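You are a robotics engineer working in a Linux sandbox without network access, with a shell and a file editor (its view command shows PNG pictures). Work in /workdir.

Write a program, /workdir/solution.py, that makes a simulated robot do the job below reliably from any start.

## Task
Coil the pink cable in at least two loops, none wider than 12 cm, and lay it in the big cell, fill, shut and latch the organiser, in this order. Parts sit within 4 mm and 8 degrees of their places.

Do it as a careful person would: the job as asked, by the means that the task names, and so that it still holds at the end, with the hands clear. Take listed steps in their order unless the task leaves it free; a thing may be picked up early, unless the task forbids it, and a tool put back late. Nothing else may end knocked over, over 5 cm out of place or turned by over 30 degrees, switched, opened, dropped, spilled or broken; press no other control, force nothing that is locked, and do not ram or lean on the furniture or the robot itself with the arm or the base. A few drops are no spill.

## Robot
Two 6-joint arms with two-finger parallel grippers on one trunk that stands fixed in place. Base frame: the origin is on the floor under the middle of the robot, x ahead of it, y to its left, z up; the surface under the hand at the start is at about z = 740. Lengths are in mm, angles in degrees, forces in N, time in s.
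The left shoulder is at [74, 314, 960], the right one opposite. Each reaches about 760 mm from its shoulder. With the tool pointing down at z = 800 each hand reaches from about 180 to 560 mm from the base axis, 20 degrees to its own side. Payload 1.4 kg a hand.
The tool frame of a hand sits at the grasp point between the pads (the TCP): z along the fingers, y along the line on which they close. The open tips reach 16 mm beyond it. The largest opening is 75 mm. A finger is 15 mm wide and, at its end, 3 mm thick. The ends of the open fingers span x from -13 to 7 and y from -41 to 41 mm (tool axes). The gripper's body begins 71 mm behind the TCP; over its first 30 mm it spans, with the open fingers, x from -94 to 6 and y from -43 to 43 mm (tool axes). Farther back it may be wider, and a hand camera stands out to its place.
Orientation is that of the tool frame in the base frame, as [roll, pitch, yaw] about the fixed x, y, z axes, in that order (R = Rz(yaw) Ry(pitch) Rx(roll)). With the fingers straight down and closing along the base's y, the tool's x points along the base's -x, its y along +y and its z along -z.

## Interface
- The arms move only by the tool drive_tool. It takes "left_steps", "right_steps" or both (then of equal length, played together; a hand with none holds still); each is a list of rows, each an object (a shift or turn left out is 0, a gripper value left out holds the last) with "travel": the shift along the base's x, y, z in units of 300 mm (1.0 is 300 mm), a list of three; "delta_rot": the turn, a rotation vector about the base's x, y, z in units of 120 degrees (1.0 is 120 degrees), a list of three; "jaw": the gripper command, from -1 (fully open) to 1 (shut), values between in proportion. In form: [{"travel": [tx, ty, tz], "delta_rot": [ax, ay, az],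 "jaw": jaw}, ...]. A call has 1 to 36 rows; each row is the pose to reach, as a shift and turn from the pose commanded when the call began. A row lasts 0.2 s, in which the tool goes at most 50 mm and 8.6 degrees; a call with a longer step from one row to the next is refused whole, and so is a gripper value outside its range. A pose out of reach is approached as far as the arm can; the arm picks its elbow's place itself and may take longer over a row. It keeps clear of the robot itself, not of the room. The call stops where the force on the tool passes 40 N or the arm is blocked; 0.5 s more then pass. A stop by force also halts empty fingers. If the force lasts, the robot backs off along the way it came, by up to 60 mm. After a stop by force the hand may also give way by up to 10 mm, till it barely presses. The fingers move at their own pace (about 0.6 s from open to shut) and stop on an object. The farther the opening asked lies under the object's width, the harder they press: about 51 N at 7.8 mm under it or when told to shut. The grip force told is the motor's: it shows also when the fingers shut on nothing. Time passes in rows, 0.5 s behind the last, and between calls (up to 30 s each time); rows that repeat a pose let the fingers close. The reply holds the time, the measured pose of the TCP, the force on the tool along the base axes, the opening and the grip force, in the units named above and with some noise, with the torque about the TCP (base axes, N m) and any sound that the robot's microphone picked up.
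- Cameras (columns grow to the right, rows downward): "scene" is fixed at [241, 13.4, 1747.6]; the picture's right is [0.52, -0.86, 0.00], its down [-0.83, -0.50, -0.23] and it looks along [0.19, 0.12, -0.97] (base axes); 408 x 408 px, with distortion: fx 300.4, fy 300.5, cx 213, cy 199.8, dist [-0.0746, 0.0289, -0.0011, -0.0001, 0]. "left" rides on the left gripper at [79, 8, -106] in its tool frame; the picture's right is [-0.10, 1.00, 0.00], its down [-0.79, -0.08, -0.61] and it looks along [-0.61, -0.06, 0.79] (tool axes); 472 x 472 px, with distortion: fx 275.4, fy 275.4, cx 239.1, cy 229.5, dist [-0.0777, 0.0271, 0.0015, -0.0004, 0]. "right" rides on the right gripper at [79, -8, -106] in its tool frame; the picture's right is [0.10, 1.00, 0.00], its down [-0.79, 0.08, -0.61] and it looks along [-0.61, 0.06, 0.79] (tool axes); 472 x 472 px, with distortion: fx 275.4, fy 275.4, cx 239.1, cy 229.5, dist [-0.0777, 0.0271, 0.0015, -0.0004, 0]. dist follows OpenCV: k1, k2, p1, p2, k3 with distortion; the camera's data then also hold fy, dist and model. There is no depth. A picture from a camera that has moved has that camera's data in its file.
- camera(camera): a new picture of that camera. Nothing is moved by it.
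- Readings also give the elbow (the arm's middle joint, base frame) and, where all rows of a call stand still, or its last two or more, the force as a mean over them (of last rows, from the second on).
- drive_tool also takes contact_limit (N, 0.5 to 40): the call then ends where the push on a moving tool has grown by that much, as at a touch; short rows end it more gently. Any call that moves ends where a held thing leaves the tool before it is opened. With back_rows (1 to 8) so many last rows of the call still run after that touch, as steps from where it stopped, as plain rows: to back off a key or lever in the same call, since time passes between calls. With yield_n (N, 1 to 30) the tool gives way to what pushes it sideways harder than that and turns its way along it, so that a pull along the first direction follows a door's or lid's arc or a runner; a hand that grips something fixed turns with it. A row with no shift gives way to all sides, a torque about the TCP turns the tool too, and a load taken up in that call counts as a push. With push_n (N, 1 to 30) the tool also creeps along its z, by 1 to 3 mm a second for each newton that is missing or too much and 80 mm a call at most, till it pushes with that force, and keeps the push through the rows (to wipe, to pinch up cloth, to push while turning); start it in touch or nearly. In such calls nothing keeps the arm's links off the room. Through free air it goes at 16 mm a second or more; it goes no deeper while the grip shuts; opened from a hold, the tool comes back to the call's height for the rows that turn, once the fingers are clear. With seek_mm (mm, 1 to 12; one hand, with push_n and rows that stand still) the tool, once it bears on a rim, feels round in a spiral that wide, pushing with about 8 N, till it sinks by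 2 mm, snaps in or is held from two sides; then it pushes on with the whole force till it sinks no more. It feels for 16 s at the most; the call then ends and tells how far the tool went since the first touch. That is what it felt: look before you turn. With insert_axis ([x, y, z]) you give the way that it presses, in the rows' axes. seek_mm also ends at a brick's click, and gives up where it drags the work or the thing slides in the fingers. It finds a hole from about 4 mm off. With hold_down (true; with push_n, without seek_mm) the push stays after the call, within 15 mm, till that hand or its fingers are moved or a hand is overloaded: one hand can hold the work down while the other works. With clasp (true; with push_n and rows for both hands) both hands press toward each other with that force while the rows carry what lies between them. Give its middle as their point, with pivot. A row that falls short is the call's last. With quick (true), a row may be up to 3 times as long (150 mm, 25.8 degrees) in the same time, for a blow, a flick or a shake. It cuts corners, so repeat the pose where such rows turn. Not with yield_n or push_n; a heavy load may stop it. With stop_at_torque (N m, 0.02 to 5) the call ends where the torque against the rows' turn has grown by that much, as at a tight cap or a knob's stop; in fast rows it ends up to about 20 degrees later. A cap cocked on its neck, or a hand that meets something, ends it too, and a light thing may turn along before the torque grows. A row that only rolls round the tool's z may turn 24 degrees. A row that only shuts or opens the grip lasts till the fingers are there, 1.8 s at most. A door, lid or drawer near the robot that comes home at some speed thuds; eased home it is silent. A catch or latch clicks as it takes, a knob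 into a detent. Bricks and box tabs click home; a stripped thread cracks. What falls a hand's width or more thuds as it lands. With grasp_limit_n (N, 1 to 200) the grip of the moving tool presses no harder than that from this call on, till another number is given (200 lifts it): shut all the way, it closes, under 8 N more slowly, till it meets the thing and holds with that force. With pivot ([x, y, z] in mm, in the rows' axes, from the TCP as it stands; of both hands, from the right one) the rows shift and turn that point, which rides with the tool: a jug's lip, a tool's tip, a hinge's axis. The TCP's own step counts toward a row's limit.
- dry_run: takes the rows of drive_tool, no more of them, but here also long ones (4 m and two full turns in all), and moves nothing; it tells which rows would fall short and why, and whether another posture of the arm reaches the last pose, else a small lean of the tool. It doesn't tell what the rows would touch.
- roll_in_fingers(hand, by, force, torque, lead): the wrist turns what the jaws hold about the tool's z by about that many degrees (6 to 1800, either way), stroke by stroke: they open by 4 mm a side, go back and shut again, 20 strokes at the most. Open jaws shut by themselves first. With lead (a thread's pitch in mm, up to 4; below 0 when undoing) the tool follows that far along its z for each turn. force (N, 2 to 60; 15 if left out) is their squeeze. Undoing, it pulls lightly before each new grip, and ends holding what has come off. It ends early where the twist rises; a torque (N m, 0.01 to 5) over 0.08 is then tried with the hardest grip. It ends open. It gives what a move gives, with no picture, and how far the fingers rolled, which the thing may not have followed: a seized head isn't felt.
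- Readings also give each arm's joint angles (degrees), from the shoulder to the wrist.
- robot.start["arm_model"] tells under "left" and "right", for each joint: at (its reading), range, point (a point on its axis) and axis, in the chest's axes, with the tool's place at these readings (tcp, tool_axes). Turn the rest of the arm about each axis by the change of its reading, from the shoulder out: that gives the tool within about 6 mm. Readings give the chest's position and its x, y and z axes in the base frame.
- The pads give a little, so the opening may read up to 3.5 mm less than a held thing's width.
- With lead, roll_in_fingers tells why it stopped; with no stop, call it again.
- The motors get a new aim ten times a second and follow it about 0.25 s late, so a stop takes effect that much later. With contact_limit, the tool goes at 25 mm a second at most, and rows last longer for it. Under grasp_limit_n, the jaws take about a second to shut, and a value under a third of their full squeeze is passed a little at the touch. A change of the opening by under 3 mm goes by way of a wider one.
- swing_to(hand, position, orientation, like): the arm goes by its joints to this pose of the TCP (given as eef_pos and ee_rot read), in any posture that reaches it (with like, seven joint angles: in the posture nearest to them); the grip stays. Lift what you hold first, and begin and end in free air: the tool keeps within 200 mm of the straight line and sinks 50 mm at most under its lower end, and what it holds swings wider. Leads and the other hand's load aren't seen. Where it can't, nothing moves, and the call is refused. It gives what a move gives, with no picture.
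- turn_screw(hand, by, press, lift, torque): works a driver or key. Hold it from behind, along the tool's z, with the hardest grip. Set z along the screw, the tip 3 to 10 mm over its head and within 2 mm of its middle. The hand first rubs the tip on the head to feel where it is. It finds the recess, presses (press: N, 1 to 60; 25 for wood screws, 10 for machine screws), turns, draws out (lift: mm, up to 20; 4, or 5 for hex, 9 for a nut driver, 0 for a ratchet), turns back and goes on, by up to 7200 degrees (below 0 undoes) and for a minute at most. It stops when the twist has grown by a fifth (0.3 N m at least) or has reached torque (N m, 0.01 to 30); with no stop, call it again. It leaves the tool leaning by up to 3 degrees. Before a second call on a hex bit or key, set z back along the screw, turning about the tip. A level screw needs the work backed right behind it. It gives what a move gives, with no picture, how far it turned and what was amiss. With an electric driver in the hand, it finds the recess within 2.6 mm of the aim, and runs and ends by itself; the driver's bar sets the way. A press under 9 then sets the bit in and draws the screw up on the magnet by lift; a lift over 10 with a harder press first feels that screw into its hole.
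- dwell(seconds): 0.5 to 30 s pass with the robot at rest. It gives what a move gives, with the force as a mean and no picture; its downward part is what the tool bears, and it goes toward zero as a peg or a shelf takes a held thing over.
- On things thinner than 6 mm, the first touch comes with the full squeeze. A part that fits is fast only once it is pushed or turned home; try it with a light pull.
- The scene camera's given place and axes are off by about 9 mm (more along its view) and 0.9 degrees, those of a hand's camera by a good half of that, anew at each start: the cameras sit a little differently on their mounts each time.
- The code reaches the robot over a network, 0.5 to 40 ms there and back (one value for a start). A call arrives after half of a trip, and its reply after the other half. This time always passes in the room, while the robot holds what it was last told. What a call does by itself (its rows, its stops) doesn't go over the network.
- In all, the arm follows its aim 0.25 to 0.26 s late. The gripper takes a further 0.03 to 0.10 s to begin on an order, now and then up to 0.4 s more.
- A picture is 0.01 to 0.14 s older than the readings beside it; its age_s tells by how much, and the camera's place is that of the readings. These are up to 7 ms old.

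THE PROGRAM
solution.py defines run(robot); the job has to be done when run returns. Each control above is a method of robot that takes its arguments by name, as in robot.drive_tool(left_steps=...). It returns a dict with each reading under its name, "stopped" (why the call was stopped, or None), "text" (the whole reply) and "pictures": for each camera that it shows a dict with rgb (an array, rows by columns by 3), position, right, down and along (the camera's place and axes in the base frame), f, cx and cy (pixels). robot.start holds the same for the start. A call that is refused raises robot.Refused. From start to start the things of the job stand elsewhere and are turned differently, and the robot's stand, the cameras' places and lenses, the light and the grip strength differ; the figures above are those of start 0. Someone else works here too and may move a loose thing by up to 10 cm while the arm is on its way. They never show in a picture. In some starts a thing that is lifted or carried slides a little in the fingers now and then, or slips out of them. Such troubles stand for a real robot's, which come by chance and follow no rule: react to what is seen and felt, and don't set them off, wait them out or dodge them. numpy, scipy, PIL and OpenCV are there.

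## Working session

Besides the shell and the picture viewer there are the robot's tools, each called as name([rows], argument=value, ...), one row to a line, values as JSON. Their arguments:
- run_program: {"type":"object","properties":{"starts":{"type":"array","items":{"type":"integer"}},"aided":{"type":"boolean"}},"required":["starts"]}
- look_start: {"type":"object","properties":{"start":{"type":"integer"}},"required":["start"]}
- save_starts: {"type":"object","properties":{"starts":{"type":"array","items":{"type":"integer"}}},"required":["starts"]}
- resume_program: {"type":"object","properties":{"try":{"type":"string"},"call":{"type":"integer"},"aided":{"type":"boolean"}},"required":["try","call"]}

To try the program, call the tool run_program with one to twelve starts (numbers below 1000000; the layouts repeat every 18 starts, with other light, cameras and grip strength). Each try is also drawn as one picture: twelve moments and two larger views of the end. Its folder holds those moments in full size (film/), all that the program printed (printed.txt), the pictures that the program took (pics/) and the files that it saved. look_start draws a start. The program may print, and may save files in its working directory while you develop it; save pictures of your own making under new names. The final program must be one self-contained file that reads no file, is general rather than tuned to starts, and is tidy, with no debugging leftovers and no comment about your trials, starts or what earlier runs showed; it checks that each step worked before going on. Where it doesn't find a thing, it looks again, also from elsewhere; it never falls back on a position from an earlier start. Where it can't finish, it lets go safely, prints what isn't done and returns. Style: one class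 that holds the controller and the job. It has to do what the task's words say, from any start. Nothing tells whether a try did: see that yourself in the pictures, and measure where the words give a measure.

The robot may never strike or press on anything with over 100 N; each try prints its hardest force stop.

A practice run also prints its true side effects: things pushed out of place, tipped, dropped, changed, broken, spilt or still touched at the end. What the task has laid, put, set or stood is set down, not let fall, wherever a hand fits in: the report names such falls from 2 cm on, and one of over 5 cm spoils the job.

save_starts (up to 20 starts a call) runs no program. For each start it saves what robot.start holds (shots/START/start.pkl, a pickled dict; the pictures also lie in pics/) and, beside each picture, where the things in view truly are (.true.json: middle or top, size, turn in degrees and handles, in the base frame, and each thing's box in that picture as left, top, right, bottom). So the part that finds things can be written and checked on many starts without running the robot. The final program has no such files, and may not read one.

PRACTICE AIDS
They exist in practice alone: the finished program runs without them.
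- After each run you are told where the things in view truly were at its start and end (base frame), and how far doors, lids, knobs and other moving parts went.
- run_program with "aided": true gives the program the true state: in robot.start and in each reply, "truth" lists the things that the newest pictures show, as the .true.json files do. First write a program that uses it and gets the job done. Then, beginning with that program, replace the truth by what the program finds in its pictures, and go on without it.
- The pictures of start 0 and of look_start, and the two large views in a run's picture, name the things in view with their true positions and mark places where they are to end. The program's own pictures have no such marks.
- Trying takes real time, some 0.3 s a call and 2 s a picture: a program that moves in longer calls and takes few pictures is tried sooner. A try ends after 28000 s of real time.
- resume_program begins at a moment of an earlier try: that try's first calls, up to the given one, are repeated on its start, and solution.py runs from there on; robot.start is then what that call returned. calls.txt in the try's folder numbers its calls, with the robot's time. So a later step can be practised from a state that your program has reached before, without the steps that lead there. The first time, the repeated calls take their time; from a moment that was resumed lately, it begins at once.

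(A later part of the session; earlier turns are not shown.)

```bash
cd /workdir; export OMP_NUM_THREADS=1 OPENBLAS_NUM_THREADS=1; (S=0.8 FROM=h nohup python dev/m7.py 22 Bh,Ah,Bi,Ai > v7/log1.txt 2>&1 &) ; sed -n 1,420p dev/job.py
```

```text
"""Coil the pink cable, pack the cable organiser, shut it and latch it."""
from itertools import product

import cv2
import numpy as np
from scipy import ndimage as ndi
from scipy.spatial.transform import Rotation

HANDS = ('left', 'right')
SIDE = {'left': 1, 'right': -1}
OTHER = {'left': 'right', 'right': 'left'}
JOINTS = [0, 1, 3, 4, 5, 6]         # the joints that move, among the seven readings
TABLE = 740.0
RIM = 767.0                         # top of the organiser's walls
TIP = 16.0                          # the fingertips reach this far beyond the TCP
CAMERA = np.array([79.0, 0.0, -106.0])
HINGE = 66.0                        # behind the middle of the big cell
LID_OPEN = 188.4
PAD = np.array([0.0, 0.0, 13.0])    # where the fingertips pinch, in the tool frame
CABLE = 885.0
ELBOW_BENT = 34.0                   # the least bend of the elbow that keeps the arm from being stretched
MAP_CENTRE, MAP_HALF = np.array([400.0, -180.0]), np.array([280, 460])
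OUTLINE = np.array([[90, 7, -126], [90, -7, -126], [-88, 46, -72], [-88, -46, -72], [-3, 51, -56], [-3, -51, -56],
                    [0, 22, 5], [0, -22, 5], [-57, 27, -173], [-57, -27, -173], [-100, 0, -165]], float)
BALLS = np.array([[-3, 0, 8, 12], [-12, 0, -15, 20], [-25, 0, -42, 30], [-15, 22, -86, 25], [-15, -22, -86, 25],
                  [-70, 22, -86, 25], [-70, -22, -86, 25], [-44, 0, -135, 42], [-44, 0, -190, 45], [-95, 0, -165, 35],
                  [-44, 0, -250, 45], [85, 0, -118, 28], [40, 0, -115, 20]], float)
FINGER = np.array([[7, 39, 16], [7, 55, -40], [7, 60, -60], [-60, 38, -60], [-9, 38, 14]], float)
LEANS = np.array([lean for lean in product(range(-48, 49, 8), repeat=2) if np.hypot(*lean) < 52])
MIDDLE = 400.0
WHITE_PLUG = np.array([-3.5, 11.3, 752.0])      # where the white cable is gripped, from its middle
HOLES = np.array([14.5, 11.5, 758.0])           # between the two holes in that plug's shell
LATCHES = {'left': 89.0, 'right': -23.0}        # how far left of the big cell each hand's latch sits
SMALL_CELL = np.array([100.5, -31.5, 0.0])      # the empty one, as (left, back) from the big cell
PITCH = -12                         # how the left hand leans as it takes the middle of the cable
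PLUG_WIDTH = {1: 11.0, -1: 16.5}    # of the half that is laid round to the left, and of the other
HOLD = 80.0                         # how far behind the plug the cable is held to be laid
LOBES = {1: dict(kinks=((40, 138), (125, 112)), drop=-77, aside=-15,
                 anchor=(55, 25, 45), yaw=8, pull=-85, total=510, hold=((52, 30), (41, 18)),
                 path=[(-18, -41, 224, 209), (71, -49, 177, 98), (33, -26, 96, 65), (-37, -21, 96, 17), (-1, -23, 32, 3), (-15, -25, 10, 10)]),
         -1: dict(kinks=((40, 138), (125, 122)), drop=-85, aside=32,
                  anchor=(8, 35, 45), yaw=24, pull=-70, total=458, hold=((54, 30), (45, 20)),
                  path=[(-16, -70, 228, 195), (45, -58, 179, 112), (33, -33, 94, 68), (-25, -10, 105, 12), (-15, -17, 38, 10), (-22, -20, 10, 15)])}


def turn(axis, degrees):
    """Rotation matrix about 'x', 'y', 'z' or a unit vector."""
    axis = np.eye(3)['xyz'.index(axis)] if isinstance(axis, str) else np.asarray(axis, float)
    x, y, z = axis
    cross = np.array([[0, -z, y], [z, 0, -x], [-y, x, 0]])
    angle = np.radians(degrees)
    return np.eye(3) + np.sin(angle) * cross + (1 - np.cos(angle)) * cross @ cross


def spin(vector):
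    """Rotation matrix of a rotation vector in degrees."""
    return Rotation.from_rotvec(vector, degrees=True).as_matrix()


def twist(matrix):
    """Rotation vector, in degrees, of a rotation matrix."""
    return Rotation.from_matrix(matrix).as_rotvec(degrees=True)


def facing(yaw, lean=0.0, roll=0.0):
    """Tool axes with the fingers down, the camera behind them as seen along yaw, and the tips leaning ahead."""
    return turn('z', yaw) @ turn('y', -lean) @ turn('x', roll) @ np.diag([-1.0, 1.0, -1.0])


def heading(degrees):
    return np.array([np.cos(np.radians(degrees)), np.sin(np.radians(degrees))])


def bearing(vector):
    return np.degrees(np.arctan2(vector[1], vector[0]))


def wrap(degrees):
    return (degrees + 180.0) % 360.0 - 180.0


def lid_point(along, depth, angle=LID_OPEN):
    """(back, height) of a point of the lid, `along` from the hinge and `depth` outside its rim."""
    c, s = heading(angle)
    return HINGE - along * c + depth * s, RIM + along * s + depth * c


def frame(right, left, near, far):
    """The four sides of a rectangle that runs from right to left, and between two (back, height) points."""
    near, far = np.array(near, float), np.array(far, float)
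    trim = 4 * (far - near) / np.linalg.norm(far - near)
    return [((right + 4, *near), (left - 4, *near)), ((right + 4, *far), (left - 4, *far)),
            ((right, *(near + trim)), (right, *(far - trim))), ((left, *(near + trim)), (left, *(far - trim)))]


def lid_lines(angle):
    """Bright lines of the lid: its rim, and the ridge on its top."""
    return np.array(frame(-67, 133.2, lid_point(2.2, 0.9, angle), lid_point(127.4, 0.9, angle))
                    + frame(-54.9, 121.6, lid_point(12.5, 7, angle), lid_point(116.5, 7, angle)))


def organiser_lines():
    """Bright lines of the open organiser as (left, back, height) from the middle of the big cell."""
    lines = frame(-67, 133.5, (-63, RIM), (63, RIM))
    lines += [((66.9, -61, 766.2), (66.9, 61, 766.2)), ((69, 0, 766.2), (131.5, 0, 766.2))]
    lines += frame(-54.9, 121.6, (-50.6, 741.2), (50.6, 741.2))
    return np.vstack([lines, lid_lines(LID_OPEN)])


def bundle_pattern():
    """Points on and round the strapped white cable, as (left, back, height) from its middle, and how bright each is."""
    left, back = np.mgrid[-32:33, -32:33].reshape(2, -1) * 1.0
    radius = np.hypot(left, back)
    shade, height = np.select([radius < 17, radius < 26.5], [0.15, 0.65], 0.3), np.where(radius < 28, 750.0, 747.0)
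    for right_end, left_end, front, rear, top, bright in ((-4, 4, -26, -17, 752, 0.0), (-13, 7, 2, 18, 758.5, 1.0),
                                                          (8, 19, 4, 15, 758, 0.25), (-22, -13, 8, 11, 757, 0.9),
                                                          (-7, 8, -18, -8, 758, 1.0), (-13, -8, -17, -9, 757, 0.25),
                                                          (8, 18, -15, -12, 757, 0.9)):
        inside = (left >= right_end) & (left <= left_end) & (back >= front) & (back <= rear)
        shade[inside], height[inside] = bright, top
    return np.c_[left - 1, back + 1, height][radius < 32], shade[radius < 32]


BUNDLE, BUNDLE_SHADE = bundle_pattern()
LINES = organiser_lines()
RIM_LINES, BODY_LINES = 6, 10       # how many of the lines belong to the rim, and to the body


class Job:
    """The controller of the two arms and the job that they do."""

    class Failed(Exception):
        """A step could not be finished."""

    def __init__(self, robot):
        self.robot = robot
        self.reply = robot.start
        chest = np.array(robot.start['chest position'], float)
        self.arm = {}
        for hand in HANDS:
            model = robot.start['arm_model'][hand]
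            axes = np.array(model['axis'], float)[JOINTS]
            self.arm[hand] = dict(
                at=np.array(model['at'], float)[JOINTS], range=np.array(model['range'], float)[JOINTS],
                points=np.array(model['point'], float)[JOINTS] + chest,
                axes=axes / np.linalg.norm(axes, axis=1)[:, None], tcp=np.array(model['tcp'], float) + chest,
                tool=Rotation.from_matrix(np.array(model['tool_axes'], float).T).as_matrix())
        self.error = {hand: np.zeros(12) for hand in HANDS}     # joint offsets; camera shift and turn on its mount
        self.command, self.target, self.aims = {}, {}, {}       # where each hand was sent: as read, truly, as joints
        for hand in HANDS:
            self.resume(hand)
        self.level = {hand: 0.0 for hand in HANDS}              # how much higher than reckoned the tips touch
        self.clicks = 0                                         # how many moves were heard to make a click
        self.lift = 0.0                                         # how much higher than it is the organiser last looked
        self.kinks = {1: [], -1: []}                            # where each half of the pink cable has been bent
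        self.ends = {}                                          # where the plug of each half is thought to be
        self.box = None                                         # x, y of the big cell and the heading of its back

    # ---------------------------------------------------------------- kinematics

    def chain(self, hand, angles):
        """Tool pose at these joint angles, with a point on each joint's axis and that axis."""
        arm = self.arm[hand]
        rot, shift, points, axes = np.eye(3), np.zeros(3), [], []
        for point, axis, change in zip(arm['points'], arm['axes'], angles - arm['at']):
            points.append(rot @ point + shift)
            axes.append(rot @ axis)
            step = turn(axis, change)
            shift = rot @ (point - step @ point) + shift
            rot = rot @ step
        return rot @ arm['tcp'] + shift, rot @ arm['tool'], np.array(points), np.array(axes)

    def solve(self, hand, pos, rot, margin=2.0, seed=None, loose=False):
        """Joint readings that truly put the tool at this pose, or None; if loose, as near to the pose as they get."""
        arm, offset, lever = self.arm[hand], self.error[hand][:6], 60 if loose else 150
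        low, high = np.maximum(arm['range'][:, 0] + margin, [-180, -180, ELBOW_BENT, -180, 0, -180]), arm['range'][:, 1] - margin
        if seed is None:
            base = bearing(pos[:2] - arm['points'][0, :2]) * arm['axes'][0, 2]
            wrist = wrap(bearing(-rot[:2, 0]) - base * arm['axes'][0, 2]) * np.sign(arm['axes'][5, 2])
            seed = [base, 25, 95, 55, 90, wrist]
        angles = np.clip(seed, low, high)
        for _ in range(30):
            p, r, points, axes = self.chain(hand, angles + offset)
            miss = np.r_[pos - p, np.radians(twist(rot @ r.T)) * lever]
            size = np.linalg.norm(miss)
            if size < 0.1:
                return angles
            jac = np.vstack([np.cross(axes, p - points).T, axes.T * lever])
            pull = jac.T @ miss
            jac[:, (angles <= low) & (pull < 0) | (angles >= high) & (pull > 0)] = 0
            step = np.linalg.solve(jac.T @ jac + (400 if loose else 25) * np.eye(6), jac.T @ miss * min(1, 100 / size))
            angles = np.clip(angles + np.degrees(step), low, high)
        return angles if loose else None

    def reachable(self, hand, pos, rot, margin=4.0):
        """Whether the arm reaches this pose with the hand clear of the robot's platform and of the other hand."""
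        if self.platform_gap(pos, rot) < -8 or self.hand_gap(pos, rot, *self.pose(OTHER[hand])) < 10:
            return False
        angles = self.solve(hand, np.asarray(pos, float), rot, margin)
        if angles is None:
            return False
        read = self.chain(hand, angles)[:2]
        return self.platform_gap(*read) > 4 and self.hand_gap(*read, *self.reading(OTHER[hand])) > 18

    @staticmethod
    def platform_gap(pos, rot):
        points = pos + OUTLINE @ rot.T
        return np.hypot(np.maximum(points[:, 0] - 143, 0), np.maximum(np.abs(points[:, 2] - 827) - 25, 0)).min() - 34

    @staticmethod
    def hand_gap(pos, rot, other_pos, other_rot):
        ours, theirs = pos + BALLS[:, :3] @ rot.T, other_pos + BALLS[:, :3] @ other_rot.T
        return (np.linalg.norm(ours[:, None] - theirs, axis=2) - BALLS[:, 3:] - BALLS[:, 3]).min()

    def angles(self, hand):
        return np.array(self.reply[hand + '_joint angles'], float)[JOINTS]

    def reading(self, hand):
        return (np.array(self.reply[hand + '_eef_pos'], float),
                Rotation.from_euler('xyz', self.reply[hand + '_ee_rot'], degrees=True).as_matrix())

    def corrected(self, hand, angles, pos, rot):
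        """Where something on the hand truly is that is read at this pose."""
        p0, r0, _, _ = self.chain(hand, angles)
        p1, r1, _, _ = self.chain(hand, angles + self.error[hand][:6])
        fix = r1 @ r0.T
        return p1 + fix @ (pos - p0), fix @ rot

    def pose(self, hand):
        return self.corrected(hand, self.angles(hand), *self.reading(hand))

    def opening(self, hand):
        return self.reply[hand + '_grip_width']

    # ---------------------------------------------------------------- motion

    def swivel(self, hand, angles):
        """How far the first and the last joint together turn a hand about the vertical."""
        signs = np.sign(self.arm[hand]['axes'][:, 2])
        return angles[0] * signs[0] + angles[5] * signs[5]

    def path(self, hand, start, pos, rot, step, angle):
        """Joint readings along the way to a true pose: on a straight line if the arm allows, else by the joints."""
        end = self.solve(hand, pos, rot, 1.5)
        if end is None:
            end = self.solve(hand, pos, rot, 1.5, start, loose=True)
        (p0, r0, _, _), (p1, r1, _, _) = (self.chain(hand, angles + self.error[hand][:6]) for angles in (start, end))
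        total = r1 @ r0.T
        yaw = bearing([total[0, 0] + total[1, 1], total[1, 0] - total[0, 1]])
        wanted = self.swivel(hand, end) - self.swivel(hand, start)
        yaw = wanted + wrap(yaw - wanted)       # the way round that the wrist's range allows
        tilt = twist(turn('z', -yaw) @ total)
        swing = np.hypot(abs(yaw) + abs(tilt[2]), np.linalg.norm(tilt[:2]))
        shares = np.linspace(0, 1, int(max(np.linalg.norm(p1 - p0) / step, swing / angle)) + 2)[1:]
        plain = start + shares[:, None] * (end - start)
        straight = [self.solve(hand, p0 + (p1 - p0) * share, turn('z', yaw * share) @ spin(tilt * share) @ r0, 1.0, seed)
                    for share, seed in zip(shares, plain)]
        return list(plain) if any(angles is None for angles in straight) else straight

    def drive(self, hand, *goals, step=45.0, angle=8.0, jaw=None, hold=0, **options):
        """Take a hand through true poses (position, axes), then hold for some rows; False if it stops or falls short."""
        way, poses = [self.aims[hand]], [self.command[hand]]
        for pos, rot in goals:
            way += self.path(hand, way[-1], np.array(pos, float), rot, step, angle)
        for angles in way[1:]:
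            (p0, r0), (p1, r1, _, _) = poses[-1], self.chain(hand, angles)
            p1[0] += max(0.0, 4 - self.platform_gap(p1, r1))
            swing = twist(r1 @ r0.T)
            count = int(max(np.linalg.norm(p1 - p0) / 49.5, np.linalg.norm(swing) / 8.5)) + 1
            poses += [(p0 + (p1 - p0) * share, spin(swing * share) @ r0) for share in np.arange(1, count + 1) / count]
        self.aims[hand], self.target[hand] = way[-1], self.chain(hand, way[-1] + self.error[hand][:6])[:2]
        poses = poses[1:] + poses[-1:] * hold
        grip = {} if jaw is None else {'jaw': float(np.clip(1 - jaw / 37.5, -1, 1))}
        for part in np.array_split(np.arange(len(poses)), (len(poses) + 21) // 22):
            p0, r0 = self.command[hand]
            rows = [dict(travel=list((poses[k][0] - p0) / 300), delta_rot=list(twist(poses[k][1] @ r0.T) / 120), **grip)
                    for k in part]
            self.reply = self.robot.drive_tool(**{hand + '_steps': rows}, **options)
            self.command[hand] = poses[part[-1]]
            self.clicks += 'click' in self.reply['text']
            self.heard()
            behind = np.linalg.norm(self.reading(hand)[0] - self.command[hand][0])
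            if self.reply['stopped'] or 'out of reach' in self.reply['text'] or behind > 45:
                self.note('short:', round(behind), [l[l.find('row'):] for l in self.reply['text'].split('\n') if 'row' in l])
                self.resume(hand)
                return False
        return True

    def resume(self, hand):
        """Take the place where a hand stands as the one that it was sent to."""
        self.command[hand], self.target[hand], self.aims[hand] = self.reading(hand), self.pose(hand), self.angles(hand)

    def move(self, hand, pos=None, rot=None, **options):
        pos = self.target[hand][0] if pos is None else pos
        rot = self.target[hand][1] if rot is None else rot
        return self.drive(hand, (pos, rot), **options)

    def grip(self, hand, width, hold=0, **options):
        """Open to this width; 0 shuts the fingers with their full squeeze."""
        return self.move(hand, jaw=width, hold=hold, **options)

    def park(self, hand):
        """Take a hand up and out to its own side."""
        pos, home = self.pose(hand)[0], np.array([280, 440 * SIDE[hand], 950])
        if pos[2] < 880:
            self.rise(hand, 890)
        if np.linalg.norm(self.target[hand][0] - home) > 1:
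            self.move(hand, home, facing(10 * SIDE[hand]))

    def rise(self, hand, height):
        """Go straight up to this height."""
        return self.move(hand, np.r_[self.target[hand][0][:2], height])

    def tip(self, hand):
        pos, rot = self.pose(hand)
        return pos + rot @ PAD

    def resting(self, hand, point, rot, width, surface):
        """Place of the TCP with the pads round a point and the lowest corner of the fingers on a surface."""
        low = TIP * -rot[2, 2] + 6 * abs(rot[2, 0]) + width / 2 * abs(rot[2, 1])
        return np.r_[np.asarray(point)[:2] - (rot @ PAD)[:2], surface + low + self.level[hand]]

    def lower(self, hand, pos, firmly):
        """Go down to a place, or onto what is just above it; gives how far above it that is, and the joints' give."""
        self.move(hand, pos + [0, 0, 9], step=20)
        lag, above = np.clip(self.pose(hand)[0] - self.target[hand][0], -8, 8), np.inf
        for deeper in (4, 8, 12, 16, 20)[:5 if firmly else 3]:
            self.move(hand, pos - lag - [0, 0, deeper], step=5, hold=1)
            before, above = above, self.pose(hand)[0][2] - pos[2]
            if before - above < 1.6 if firmly else above + deeper > 2.0:
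                break
        return above, lag

    def pinch(self, hand, point, rot, width, surface=TABLE, firmly=True, gently=False):
        """Set the open fingertips lightly on the surface round a point and shut them; gives the opening."""
        pos = self.resting(hand, point, rot, width, surface)
        self.move(hand, pos + [0, 0, 45], rot, jaw=width)
        above, lag = self.lower(hand, pos, firmly)
        self.level[hand] += np.clip(above, -4, 1) * firmly
        if gently:
            self.move(hand, pos - lag + [0, 0, min(above, 1) - 2], jaw=0, hold=5, grasp_limit_n=5)
        shut = 0 if gently or rot[2, 2] < -0.94 else 1.3        # leaning tips would crush a cable into their corner
        self.move(hand, pos - lag + [0, 0, min(above, 1) - 2 - firmly], jaw=shut, hold=3, grasp_limit_n=200)
        return self.opening(hand)

    # ---------------------------------------------------------------- pictures

    def picture(self, hand):
        """A picture of a hand's camera with the joint readings that go with it."""
        self.reply = {**self.reply, **self.robot.camera(camera=hand)}
        shot = self.reply['pictures'][hand]
        rgb = np.asarray(shot['rgb'], np.float32)
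        view = dict(hand=hand, rgb=rgb, angles=self.angles(hand), tool=self.reading(hand),
                    focal=np.array([shot['f'], shot['fy']]), middle=np.array([shot['cx'], shot['cy']]),
                    dist=np.array(shot['dist'], float), pos=np.array(shot['position'], float),
                    rot=np.array([shot['right'], shot['down'], shot['along']], float).T,
                    pink=3 * (rgb @ np.float32([1, -1.5, 0.5])) / (rgb.sum(2) + 30),
                    bright=np.log(cv2.GaussianBlur(0.6 * rgb[..., 2] + 0.4 * rgb[..., 1], (0, 0), 0.7) + 25))
        pos, rot = self.pose(hand)
        for side in (-1, 1) if self.opening(hand) > 70 else ():
            cv2.fillConvexPoly(view['pink'], np.int32(self.project(view, pos + FINGER * [1, side, 1] @ rot.T)), np.nan)
        return view

    def camera(self, view):
        """True place and axes of the camera that took a view."""
        hand, error = view['hand'], self.error[view['hand']]
        pos, rot = self.corrected(hand, view['angles'], view['pos'], view['rot'])
        tool = self.chain(hand, view['angles'] + error[:6])[1]
        return pos + tool @ error[6:9], spin(tool @ error[9:]) @ rot

    def project(self, view, points, camera=None):
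        """Pixels of points in the base frame; those out of sight land outside the picture."""
        pos, rot = camera or self.camera(view)
        local = (np.asarray(points, float) - pos) @ rot
        x, y = (local[..., k] / np.maximum(local[..., 2], 1e-3) for k in (0, 1))
        r2 = np.minimum(x * x + y * y, 3.0)
        k1, k2, p1, p2, k3 = view['dist']
        radial = 1 + r2 * (k1 + r2 * (k2 + r2 * k3))
        bent = np.stack([x * radial + 2 * p1 * x * y + p2 * (r2 + 2 * x * x),
                         y * radial + 2 * p2 * x * y + p1 * (r2 + 2 * y * y)], -1)
        return np.where((r2 < 3.0)[..., None], bent * view['focal'] + view['middle'], -99.0)

    def overhead(self, view, layer, centre, half, height, yaw=0.0, cell=1.0, fill=0.0):
        """A layer of a view on a level plane: rows run along yaw, columns to the left of it."""
        rows, cols = (np.arange(-(n // cell), n // cell + 1) * cell for n in np.broadcast_to(half, 2))
        flat = centre[:2] + rows[:, None, None] * heading(yaw) + cols[None, :, None] * heading(yaw + 90)
        pixels = self.project(view, np.dstack([flat, height(flat) if callable(height) else np.full(flat.shape[:2], height)])).astype(np.float32)
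        return cv2.remap(layer, pixels[..., 0], pixels[..., 1], cv2.INTER_LINEAR, borderValue=fill)

    def aim(self, hand, point, yaw=0.0, lean=0.0, roll=0.0, height=920.0, tilt=np.eye(3)):
        """A reachable pose, leaning more if need be, whose camera has the point in the clear part of its picture."""
        for extra in (0, 10, 20, 30, 40):
            rot = tilt @ facing(yaw, lean + extra, roll)
            eye, ray = rot @ CAMERA, rot @ np.array([-0.28, 0.0, 0.96])
            pos = np.r_[point[:2] - eye[:2] + ray[:2] * (height + eye[2] - TABLE) / ray[2], height]
            if (pos + rot @ [-130, 0, -130])[0] < 570 and self.reachable(hand, pos, rot):
                return pos, rot
        return None

    def look(self, hand, point, **how):
        """A picture of a place on the table, or None if the hand cannot take it that way."""
        goal = self.aim(hand, np.asarray(point, float), **how)
        if goal is None or not self.move(hand, *goal, jaw=75, hold=1):
            return None
        return self.picture(hand)

    def radial(self, hand, point):
        """Heading from the arm's first axis to a point."""
        return bearing(np.asarray(point)[:2] - self.arm[hand]['points'][0, :2])

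    # ---------------------------------------------------------------- the organiser and the calibration

    def placed(self, points, box=None):
        """Base-frame place of (left, back, height) points of the organiser."""
        box = self.box if box is None else box
        points = np.asarray(points, float)
        flat = box[:2] + points[..., :1] * heading(box[2] + 90) + points[..., 1:2] * heading(box[2])
        return np.concatenate([flat, points[..., 2:] + sum(box[3:])], -1)

    def spot_box(self, view, centre=(330, 20), radius=190, yaws=np.arange(-50, 51, 2.0), lifts=(0,)):
```

```bash
cd /workdir; sed -n 420,880p dev/job.py
```

```text
    def spot_box(self, view, centre=(330, 20), radius=190, yaws=np.arange(-50, 51, 2.0), lifts=(0,)):
        """Score and pose (x, y, heading, seeming lift) of the best match of the organiser's rim in a view."""
        centre, best, half = np.array(centre, float), (0.0, None), radius + 150
        for yaw, lift in product(yaws, lifts):
            top = self.overhead(view, view['bright'], centre, half, RIM + lift, yaw, 2.0, np.nan)
            ridges = []
            for axis in (0, 1):
                ridge = np.nan_to_num(top - np.maximum(np.roll(top, 2, axis), np.roll(top, -2, axis)))
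                ridge = ndi.uniform_filter1d(np.clip(ridge, -0.03, 0.08), 7, 1 - axis)
                ridges.append(ndi.maximum_filter1d(ridge, 3, axis).clip(0))
            score = 0
            for (a, b), weight in zip(LINES[:RIM_LINES, :, 1::-1], (1, 1, 1, 1, 2, 2)):
                axis, length = int(a[0] != b[0]), int(np.linalg.norm(b - a) / 2)
                line = ndi.uniform_filter1d(ridges[axis], length, 1 - axis) * length * weight
                score = score + np.roll(line, -np.round((a + b) / 4).astype(int), (0, 1))
            score = score[75:-75, 75:-75]
            if score.max() > best[0]:
                back, left = (np.array(np.unravel_index(score.argmax(), score.shape)) - radius // 2) * 2.0
                best = score.max(), np.r_[centre + back * heading(yaw) + left * heading(yaw + 90), yaw, lift]
        return best

    def edges(self, view, box, lines, reach):
        """Points on the organiser's lines, each with the nearest bright ridge in the view and the normal there."""
        counts = (np.linalg.norm(lines[:, 1] - lines[:, 0], axis=1) / 4).astype(int)
        points = np.vstack([np.linspace(a, b, n) for (a, b), n in zip(lines, counts)])
        ahead = points + np.repeat((lines[:, 1] - lines[:, 0]) / counts[:, None], counts, 0)
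        pixels = self.project(view, self.placed(points, box))
        along = self.project(view, self.placed(ahead, box)) - pixels
        along /= np.linalg.norm(along, axis=1)[:, None] + 1e-9
        normal = np.c_[-along[:, 1], along[:, 0]]
        offsets = np.arange(-reach - 3, reach + 3.1, 0.5)
        across = pixels[:, None] + offsets[:, None] * normal[:, None]
        profile = np.mean([ndi.map_coordinates(view['bright'], (across + k * along[:, None]).T[::-1], order=1,
                                               cval=np.nan).T for k in (-2, 0, 2)], 0)
        flanks = profile[:, :-12], profile[:, 12:]
        ridge = np.nan_to_num(profile[:, 6:-6] - 0.6 * np.maximum(*flanks) - 0.4 * np.minimum(*flanks))
        offsets = offsets[6:-6]
        peak = (ridge * np.exp(-0.5 * (offsets / reach) ** 2)).argmax(1)
        inner = np.clip(peak, 1, len(offsets) - 2)
        before, top, after = (ridge[np.arange(len(ridge)), inner + k] for k in (-1, 0, 1))
        offset = offsets[inner] + np.clip(0.25 * (before - after) / np.minimum(before - 2 * top + after, -1e-6), -.5, .5)
        good = (top > 0.04) & (peak == inner)
        return points[good], (pixels + offset[:, None] * normal)[good], normal[good]

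    def edge_terms(self, view, box, found):
        """Distances of found edges from the model's, and their slopes for the arm's errors and the box's pose."""
        points, pixels, normal = found
        hand, (pos, rot) = view['hand'], self.camera(view)
        world = self.placed(points, box)
        now = self.project(view, world, (pos, rot))
        slope = np.stack([((self.project(view, world + 0.1 * e, (pos, rot)) - now) * normal).sum(1) / 0.1
                          for e in np.eye(3)], 1)
        _, tool, pivots, axes = self.chain(hand, view['angles'] + self.error[hand][:6])

        def about(pivot, axis):
            return np.radians((np.cross(axis, world - pivot) * slope).sum(1))
        arm = np.c_[np.transpose([-about(p, a) for p, a in zip(pivots, axes)]), -slope @ tool,
                    np.transpose([-about(pos, a) for a in tool.T])]
        return ((pixels - now) * normal).sum(1), arm, np.c_[slope[:, :2], about(np.r_[box[:2], 0], [0, 0, 1]), slope[:, 2]]

    def fingertips(self, views):
        """Pixels of the two open fingertips, which stand dark in all the views of one hand."""
        grey = np.percentile([view['rgb'].mean(2) / np.median(view['rgb'][:200]) for view in views], 75, 0)
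        found = []
        for x, y in np.round(self.tip_pixels(views[0])).astype(int):
            patch = ndi.gaussian_filter(grey[y - 40:y + 60, x - 45:x + 45], 0.7)
            level = 0.55 * np.percentile(patch[-25:], 25) + 0.45 * np.percentile(patch[:25], 15)
            labels = ndi.label(ndi.binary_opening(patch < level, np.ones((2, 2))))[0]
            rows, cols = np.nonzero(labels == np.bincount(labels[-1], minlength=2)[1:].argmax() + 1)
            found.append([cols[rows < rows.min() + 3].mean() + x - 45, rows.min() + y - 40.5])
        return np.array(found)

    def tip_pixels(self, view):
        """Where the open fingertips should show in a view."""
        pos, rot = self.corrected(view['hand'], view['angles'], *view['tool'])
        return self.project(view, pos + np.array([[6, -39, 15.5], [6, 39, 15.5]]) @ rot.T)

    def tip_terms(self, view, found):
        """Distances of the found fingertips from the model's, and their slopes for the camera's mount."""
        error, now, slopes = self.error[view['hand']], self.tip_pixels(view), []
        for k in range(6, 12):
            error[k] += 0.01
            slopes.append((self.tip_pixels(view) - now).ravel() / 0.01)
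            error[k] -= 0.01
        return (found - now).ravel(), np.transpose(slopes)

    def calibrate(self, views):
        """Fit both arms' joint offsets and camera mounts, and the organiser's pose, to its lines in the views."""
        self.box = np.median([view['box'][:3] for view in views], 0)
        prior = np.r_[np.tile([2.0] * 5 + [3.0] + [3.5] * 3 + [0.5] * 3, 2), 100, 100, 100] ** -2.0
        own = [[view for view in views if view['hand'] == hand] for hand in HANDS]
        tips = [self.fingertips(some) for some in own]
        for first, (count, reach) in enumerate(((RIM_LINES, 6), (RIM_LINES, 8), (RIM_LINES, 5), (None, 5), (None, 3.5),
                                                (None, 2.5), (None, 2.5))):
            found = [self.edges(view, self.box if first else view['box'], LINES[:count], reach) for view in views]
            for scale in (4, 1, 0.4) if first else (100, 10, 3, 1):
                normal = np.diag(prior)
                pull = -prior * np.r_[self.error['left'], self.error['right'], 0, 0, 0]
                for view, edges in zip(views, found):
                    miss, arm, box = self.edge_terms(view, self.box, edges)
                    jac = np.zeros((len(miss), 27))
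                    jac[:, 12 * HANDS.index(view['hand']):][:, :12], jac[:, 24:] = arm, box[:, :3]
                    weighted = jac.T * 0.25 / (1 + (miss / (scale * reach / 2)) ** 2)
                    normal, pull = normal + weighted @ jac, pull + weighted @ miss
                    view['fit'] = int((np.abs(miss) < 1).sum())
                for k, (some, seen) in enumerate(zip(own, tips)):
                    (miss, jac), mount = self.tip_terms(some[0], seen), slice(12 * k + 6, 12 * k + 12)
                    if abs(miss[1] - miss[3]) < 5 and abs(miss[0] - miss[2]) < 18:
                        normal[mount, mount] += 10 * jac.T @ jac
                        pull[mount] += 10 * jac.T @ miss
                step = np.linalg.solve(normal, pull)
                self.error = {hand: self.error[hand] + step[12 * k:12 * k + 12] for k, hand in enumerate(HANDS)}
                self.box = self.box + step[24:]

    def register(self, views, box):
        """Match the organiser in each view and calibrate; again from the result while some views do not fit."""
        for attempt in range(3):
            for view in views:
                view['score'], view['box'] = self.spot_box(view, box[:2], 60, box[2] + np.arange(-14, 15, 2.0),
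                                                           np.arange(-32, 33, 8.0))
            good = [view for view in views if view['score'] > 14]
            if any(sum(view['hand'] == hand for view in good) < 3 for hand in HANDS):
                return False
            self.calibrate(good)
            box = self.box
            if min(view['fit'] for view in good) > 200:
                break
        return np.median([view['fit'] for view in good]) > 150

    def relocate(self, view, radius=100, swing=24, least=10):
        """Take the organiser's pose anew from one view; False if that does not show it."""
        score, box = self.spot_box(view, self.box[:2], radius, self.box[2] + np.arange(-swing, swing + 1, 2.0))
        if score < least:
            self.note('no box', score)
            return swing == 24 and self.relocate(view, 130, 60, 17)
        for count, reach in ((RIM_LINES, 6), (BODY_LINES, 4), (BODY_LINES, 2.5), (BODY_LINES, 2.5)):
            found = self.edges(view, box, LINES[:count], reach)
            for scale in (4, 1, 0.4):
                miss, _, jac = self.edge_terms(view, box, found)
                weighted = jac.T / (1 + (miss / (scale * reach / 2)) ** 2)
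                box = box + np.linalg.solve(weighted @ jac + 0.2 * np.eye(4), weighted @ miss - [0, 0, 0, 0.2 * box[3]])
        self.note('relocate', round(score), np.sum(np.abs(miss) < 1), box[:3] - self.box, round(box[3], 1))
        if np.sum(np.abs(miss) < 1) < 50:
            return False
        self.box, self.lift = box[:3], box[3]
        return True

    def search_box(self):
        """A first guess at the organiser's pose."""
        for hand in HANDS:
            for point in ((300, 50), (370, 60), (310, -60), (310, 180), (450, 0)):
                view = self.look(hand, point, lean=10, height=960)
                score, found = self.spot_box(view) if view else (0, None)
                if score > 20:
                    return found
            self.park(hand)
        raise self.Failed('the organiser was not found')

    def survey(self):
        """Find the organiser and calibrate both arms on it."""
        for higher in (0, 25, -15):
            for hand in sorted(HANDS, key=lambda h: -SIDE[h] * self.pose(h)[0][1]):
                self.park(hand)
            views, box = [], self.search_box()
            middle = self.placed([30, 25, TABLE], box)
            for hand, side in SIDE.items():
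                self.park(OTHER[hand])
                for swing, lean, roll, height in ((70, 0, 0, 930), (45, 20, 0, 940), (20, 0, 18, 890), (0, 0, 0, 870),
                                                  (-10, 25, 0, 900), (-45, 0, -12, 910), (-70, 0, 0, 930)):
                    views.append(self.look(hand, middle, yaw=self.radial(hand, middle) + side * swing, lean=lean,
                                           roll=side * roll, height=height + higher))
            self.park('right')
            views = list(filter(None, views))
            if self.register(views, box):
                self.target = {hand: self.chain(hand, self.aims[hand] + self.error[hand][:6])[:2] for hand in HANDS}
                self.note('box', self.box, [(round(view['score']), view.get('fit')) for view in views], *self.error.values())
                return views
            self.error = {hand: np.zeros(12) for hand in HANDS}
        raise self.Failed('the arms could not be calibrated on the organiser')

    # ---------------------------------------------------------------- the pink cable

    def pink_map(self, view, centre, half, height=TABLE + 3):
        """How pink the table is round a place, one cell a millimetre; not a number where the view misses it."""
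        return self.overhead(view, view['pink'], np.asarray(centre, float), half, height, fill=np.nan)

    def plugs(self, view, centre, half, height=TABLE + 5, thinnest=3.7):
        """The pink plugs in a view, widest first, as (middle of the body, heading that it points to, width)."""
        top = self.pink_map(view, centre, half, height)
        mask = np.nan_to_num(top) > max(0.3, 0.55 * np.percentile(top[top > 0.3], 90) if np.any(top > 0.3) else 1)
        depth = ndi.distance_transform_edt(mask)
        labels, count = ndi.label(ndi.gaussian_filter(depth, 1.0) > thinnest)
        cells, found = np.argwhere(mask), []
        for label in range(1, count + 1):
            middle = np.average(np.argwhere(labels == label), 0, depth[labels == label] ** 2)
            offsets = cells - middle
            reach = np.linalg.norm(offsets, axis=1)
            rays = middle + np.arange(9, 23)[:, None, None] * heading(np.arange(0, 360, 6.0)).T
            filled = ndi.uniform_filter1d(ndi.map_coordinates(mask * 1.0, rays.T, order=1).mean(1), 3, mode='wrap')
            course = 6.0 * np.argmax(filled - 0.6 * np.roll(filled, 30))
            ring = (reach > 15) & (reach < 21)
            neck = offsets[ring & (offsets @ heading(course) > 0.87 * reach)]
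            width = 2 * depth[labels == label].max() - 1
            unseen = np.isnan(top[tuple(slice(max(int(c) - 18, 0), int(c) + 19) for c in middle)]).any()
            if len(neck) > 3 and not unseen and width < 24 and (width > 10.4 or ring.sum() < 1.3 * len(neck)):
                found.append((np.asarray(centre)[:2] + middle - half, bearing(-neck.mean(0)), width))
        return sorted(found, key=lambda plug: -plug[2])

    def own_plug(self, view, centre, half, sense, height=TABLE + 5, thin=True):
        """The plug of one half of the cable in a view, told by its width and by where it was last; or None."""
        def doubt(plug, side):
            return min(np.linalg.norm(plug[0] - self.ends[side]), 150) / 55 + abs(plug[2] - PLUG_WIDTH[side]) / 2.5
        for thinnest, reach in ((3.7, np.inf), (2.6, 80))[:1 + thin] if view else ():       # on its edge a plug looks thin
            own = [plug for plug in self.plugs(view, centre, half, height, thinnest)
                   if doubt(plug, sense) < doubt(plug, -sense) and np.linalg.norm(plug[0] - self.ends[sense]) < reach]
            if own:
                plug = min(own, key=lambda plug: doubt(plug, sense))
                self.note('own', sense, np.round(plug[0] - self.box[:2]), round(plug[2], 1), round(doubt(plug, sense), 1), round(doubt(plug, -sense), 1))
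                self.ends[sense] = plug[0]
                return plug
        return None

    def find_plug(self, sense):
        """The plug of one half of the cable, looked for first where it was last; or None."""
        places = [self.ends[sense] + place for place in ([0, 0], [70, -30], [-50, -60], [0, 0])]
        places += [self.box[:2] + place for place in ([70, -300], [170, -200], [0, -380], [170, -380], [60, -50])]
        for k, place in enumerate(places):
            view = self.look('right', place, yaw=0.6 * self.radial('right', place) + 35 * (k == 3), lean=10, height=950)
            plug = self.own_plug(view, place, 240, sense, thin=k > 2)
            if plug:
                return plug
        return None

    def cable_map(self, views):
        """Pink map of the right half of the table from several views, and the plugs that they show."""
        top, plugs = 0.0, []
        for place, view in views:
            top = np.fmax(top, self.pink_map(view, MAP_CENTRE, MAP_HALF, self.draped))
            plugs += [plug + (np.linalg.norm(plug[0] - place),) for plug in self.plugs(view, place, 200)]
        kept = []
        for plug in sorted(plugs, key=lambda plug: plug[3]):
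            if all(np.linalg.norm(plug[0] - other[0]) > 18 for other in kept):
                kept.append(plug[:3])
        return top, sorted(kept, key=lambda plug: -plug[2])

    @staticmethod
    def trace(top, cell, course, length, corners=None):
        """Cells, 4 mm apart, of the pinkest smooth line from a cell of a map, and how pink each is; it may have corners."""
        score = ndi.gaussian_filter(np.clip(np.nan_to_num(top, nan=0.35), 0, 0.7), 1.0)
        swings = np.arange(-21, 22, 3.5)
        cells, courses, totals, steps = np.array([cell], float), np.array([course], float), np.zeros(1), []
        for along in np.arange(4, length, 4):
            stiff = corners is not None and np.abs(np.array(corners) - along).min() > 15
            courses = (courses[:, None] + swings).ravel()
            cells = np.repeat(cells, len(swings), 0) + 4 * heading(courses).T
            pink = ndi.map_coordinates(score, cells.T, order=1)
            totals = (totals[:, None] - (0.003 if stiff else 0.0005) * swings ** 2).ravel() + pink - 0.8 * (pink < 0.15)
            order = np.argsort(-totals)
            bins = np.round(np.c_[cells / 3, courses / 12][order]).astype(int) @ [1 << 24, 1 << 12, 1]
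            keep = order[np.sort(np.unique(bins, return_index=True)[1])[:300]]
            cells, courses, totals = cells[keep], courses[keep], totals[keep]
            steps.append((cells, pink[keep], keep // len(swings)))
        best, line = 0, []
        for cells, pink, parents in steps[::-1]:
            line.append([*cells[best], pink[best]])
            best = parents[best]
        return np.array(line)[::-1, :2], np.array(line)[::-1, 2]

    def cable(self):
        """The cable as it lies, as points 4 mm apart from the wide plug on, or None."""
        near, far = 255, np.clip(self.box[0] + 160, 440, 510)
        views, origin = [], MAP_CENTRE - MAP_HALF
        for places in ([(near, -30), (far, -60), (far, -290), (near, -270)], [(near, -470), (far, -470)]):
            for x, y in places:
                place = np.array([x, self.box[1] + y])
                view = self.look('right', place, yaw=0.6 * self.radial('right', place), lean=5, height=950)
                views += [(place, view)] if view else []
            if len(views) <= 4 and not (views and self.relocate(views[0][1])):
                self.view_box('right')
            top, plugs = self.cable_map(views)
            for point, pointing, width in plugs:
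                cells, pink = self.trace(top, point - 12 * heading(pointing) - origin, pointing + 180, CABLE)
                line = cells + origin
                lost = (pink < 0.25) & (line[:, 0] > 205)
                ends = [other for other in plugs if other[0] is not point and np.linalg.norm(other[0] - line[-1]) < 45]
                self.note('cable', np.round(point), round(pointing), round(width), lost.sum(), len(ends))
                whole = lost.sum() < 12 and ends
                if whole or width > 14 and lost[:130].sum() < 8 and (len(views) > 4 or pink[:130].min() > 0.2):
                    area = np.sum(line[:, 0] * np.roll(line[:, 1], -1) - line[:, 1] * np.roll(line[:, 0], -1)) / 2
                    line = line[::-1] if whole and ends[0][2] - width - area / 1e4 > 0 else line
                    small = [plug[0] for plug in plugs if np.linalg.norm(plug[0] - line[0]) > 25] or [line[-1]]
                    self.ends = {-1: line[0], 1: min(small, key=lambda end: np.linalg.norm(end - line[-1]))}
                    self.plot(top, line - origin)
                    return line
        self.plot(top, np.zeros((0, 2)))
        return None

    def local(self, points):
        """How far places lie behind and to the left of the middle of the big cell."""
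        return tuple((np.asarray(points)[..., :2] - self.box[:2]) @ heading(self.box[2] + k) for k in (0, 90))

    def off_box(self, points):
        """How far places lie outside the open organiser, seen from above."""
        back, left = self.local(points)
        return np.hypot(np.maximum(np.abs(back - 68) - 138, 0), np.maximum(np.abs(left - 33.5) - 102, 0))

    def in_cell(self, points):
        """How far places lie inside the walls of the big cell."""
        back, left = self.local(points)
        return np.minimum(61 - np.abs(back), 65 - np.abs(left))

    def draped(self, points):
        """The likely height of cable that lies over these places."""
        return np.interp(self.off_box(points), (10, 110), (RIM + 3, TABLE + 3))

    def relief(self, points):
        """Height of the table and the open organiser under these places, its walls taken thick."""
        back, left = self.local(points)
        lid = RIM - 0.146 * (back - HINGE)
        return np.select([self.in_cell(points) > 4, (np.abs(back) < 70) & (np.abs(left - 33.5) < 107),
                          (np.abs(back - 130) < 55) & (np.abs(left - 33.5) < 94), self.off_box(points) < 6],
                         [TABLE + 2, RIM, lid - 6, lid], TABLE)

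    def clears_box(self, pos, rot, width):
        """Whether the fingers, open this wide, keep off the organiser."""
        edge = np.vstack([np.linspace([x0, side * (width / 2 + 3), TIP], [x1, side * (width / 2 + 14), -71], 12)
                          for x0, x1 in ((-9, -94), (7, 7)) for side in (-1, 1)] + [np.linspace([0, -width / 2, TIP], [0, width / 2, TIP], 7)])
        points = pos + edge @ rot.T
        return np.all(points[:, 2] > np.where(self.relief(points) > TABLE + 2, self.relief(points) - 3, 0))

    def strand_grip(self, hand, line, indices, leans, flips=(0,), asides=(0, -15, 15)):
        """The first of these points of the cable that a hand can pinch cleanly, with its heading, the yaw and the lean."""
        for k in indices:
            others = np.delete(line, slice(max(k - 9, 0), k + 10), 0)
            around = self.relief(line[k] + 14 * heading(np.arange(0, 360, 45)).T)
            on_wall = self.relief(line[k]) == RIM or self.relief(line[k]) > TABLE + 2 and np.ptp(around) > 5
            if np.linalg.norm(others - line[k], axis=1).min() < 22 or on_wall:
                continue
            surface = RIM - 8 if self.in_cell(line[k]) > 0 else self.relief(line[k])
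            course = bearing(line[k - 3] - line[k + 3])
            for aside, lean, flip in product(asides, leans, flips):
                rot = facing(course + flip + aside, lean)
                pos = self.resting(hand, line[k], rot, 28, surface)
                if self.clears_box(pos, rot, 28) and all(self.reachable(hand, pos + shift, rot, 6) for shift in ([-8, 0, -8], [0, 0, 50])):
                    return k, course, course + flip + aside, lean
        return None

    def locate_strand(self, point, course, hands, thick):
        """Place in space of the strand or plug near a point, from a view on either side of it, or None."""
        across = np.r_[heading(course + 90), 0]
        for side, hand, aside in product((0, 12, -12, 24, -24), hands, (0, 35, -35, -70, 70)):
            goals = [self.aim(hand, point, yaw=self.radial(hand, point) + aside, height=885,
                              tilt=turn(np.r_[heading(course), 0], side + tilt)) for tilt in (-15, 15)]
            if all(goals) and abs(np.subtract(*(pos + rot @ CAMERA for pos, rot in goals)) @ across) > 95:
                break
        else:
            self.note('no stereo')
            return None
        views = []
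        for goal in goals:
            self.move(hand, *goal, jaw=75, hold=1)
            views.append(self.picture(hand))
        if hand != hands[0]:
            self.park(hand)
        best = (0.0, None)
        for height, swing in product(np.arange(TABLE + 3, 815, 2.5), np.arange(-20, 21, 4.0)):
            first, second = (self.overhead(view, view['pink'], point, (14 - thick // 3, 22), height, course + swing).clip(0, 0.8)
                             for view in views)
            match = ndi.uniform_filter1d(np.nan_to_num(np.fmin(first, second)).mean(0), thick | 1) - 0.003 * np.abs(np.arange(-22, 23))
            if match.max() > best[0]:
                best = match.max(), np.r_[point + (match.argmax() - 22) * heading(course + swing + 90), height]
        self.note('strand', hand, point, round(course), round(best[0], 2), best[1])
        return best[1] if best[0] > 0.25 else None

    def strand_pose(self, hand, point, rot, width):
        """The lowest place of a hand whose open fingers stand round a point of the cable and clear of the organiser, or None."""
        for depth in (8, 5, 2):
            pos = self.resting(hand, point, rot, width, max(point[2] - depth, self.relief(point)))
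            if self.clears_box(pos - [0, 0, self.level[hand]], rot, width):
                return pos
        return None

    def line_up(self, hand, point, rot, thick):
        """The place of the strand near a point, in a view along the fingers, which its height does not shift sideways."""
        view, across = self.picture(hand), bearing(rot[:2, 1])
        top = self.overhead(view, view['pink'], point, (4, 24), point[2], across - 90).clip(0, 0.8)
        match = ndi.uniform_filter1d(top.mean(0), thick | 1) - 0.012 * np.abs(np.arange(-24, 25))
        self.note('line up', match.argmax() - 24, round(np.nanmax(match), 2))
        return point + np.r_[(np.nan_to_num(match).argmax() - 24) * heading(across), 0] * (np.nanmax(match) > 0.1)

    def pinch_strand(self, hand, point, rot, thick=3):
        """Pinch the cable at a point in space, on the table or off it; False if there is no room or more is caught."""
        width = 24 + thick
        pos = self.strand_pose(hand, point, rot, width)
        if pos is None or not self.approach(hand, pos, rot, jaw=width, hold=1):
            pos = None
        elif thick < 14:
            point = self.line_up(hand, point, rot, thick)
            pos = self.strand_pose(hand, point, rot, width)
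        if pos is None:
            self.note('no room', point)
            return False
        floor = float(self.relief(point))
        if point[2] < floor + 9:
            self.pinch(hand, point, rot, width, floor, firmly=floor < RIM)
        else:
            self.move(hand, pos + [0, 0, 25], rot, step=25)
            lag = np.clip(self.pose(hand)[0] - self.target[hand][0], -8, 8)
            self.move(hand, pos - lag, step=15, hold=1)
            self.move(hand, jaw=0 if rot[2, 2] < -0.94 else 1.3, hold=3)
        if self.opening(hand) > thick + 3:
            self.note('caught', self.opening(hand))
            self.let_go(hand)
            return False
        return True

    def holds(self, hand):
        """Whether the pink cable is seen to leave a hand's shut fingertips."""
        view = self.picture(hand)
        pos, rot = self.pose(hand)
        x, y = np.round(self.project(view, pos + rot @ [10, 0, 13])).astype(int)
        width = 2 * ndi.distance_transform_edt(view['pink'][y - 20:y + 21, x - 20:x + 21] > 0.3)[8:-8, 8:-8]
        self.note('holds', hand, round(width.max(), 1), np.sum(width > 6.5), self.opening(hand), self.reply[hand + '_grip_force'])
        return np.sum(width > 6.5) > 12 or 0.6 < self.opening(hand) < 6 and self.reply[hand + '_grip_force'] > 4

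    def approach(self, hand, pos, rot, **options):
        """Go to a place above a pose, clear of all that lies on the table."""
        for up in (100, 80, 65, 50):
            if self.reachable(hand, pos + [0, 0, up], rot, 1):
                break
        return self.move(hand, pos + [0, 0, up], rot, **options)

    def bow(self, along):
        """Place and heading on the curve that the cable should lie in, this far from the cell toward the wide plug."""
        steps = np.linspace(0, along, 40)
        courses = np.clip(45 - np.degrees(steps / 105), -90, 100)
        return self.box[:2] + heading(courses).mean(1) * along, courses[-1]

    def take_middle(self):
        """Draw the cable across the big cell and pinch its middle; gives how far that is from the wide plug."""
        wanted = int(MIDDLE / 4)
        near = sorted(range(wanted - 70, wanted + 25), key=lambda k: abs(k - wanted))
        misses = 2
        for attempt in range(10):
            line = self.cable()
            if line is None:
                continue
            grip = final = None
            if misses < 2:
                self.park('right')
                grip = final = self.strand_grip('left', line, [k for k in near[:9] if self.off_box(line[k]) < 60], (PITCH,))
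                grip = grip or self.strand_grip('left', line, near[:40], (0, -12, 12), (0, 180))
                grip = grip or self.strand_grip('left', line, near, (0, -12, 12, 24), (0, 180))
                self.note('left grip', grip and (4 * (grip[0] - wanted), line[grip[0]] - self.box[:2], np.round(grip[1:])))
            if grip is None:
                misses = 0 if self.fetch(line) else 2
                continue
            k, course, yaw, lean = grip
            flat = self.off_box(line[k]) > (110 if final else 45)
            point = np.r_[line[k], TABLE + 4] if flat else self.locate_strand(line[k], course, HANDS, 3)
            held = point is not None and self.pinch_strand('left', point, facing(yaw, lean))
```

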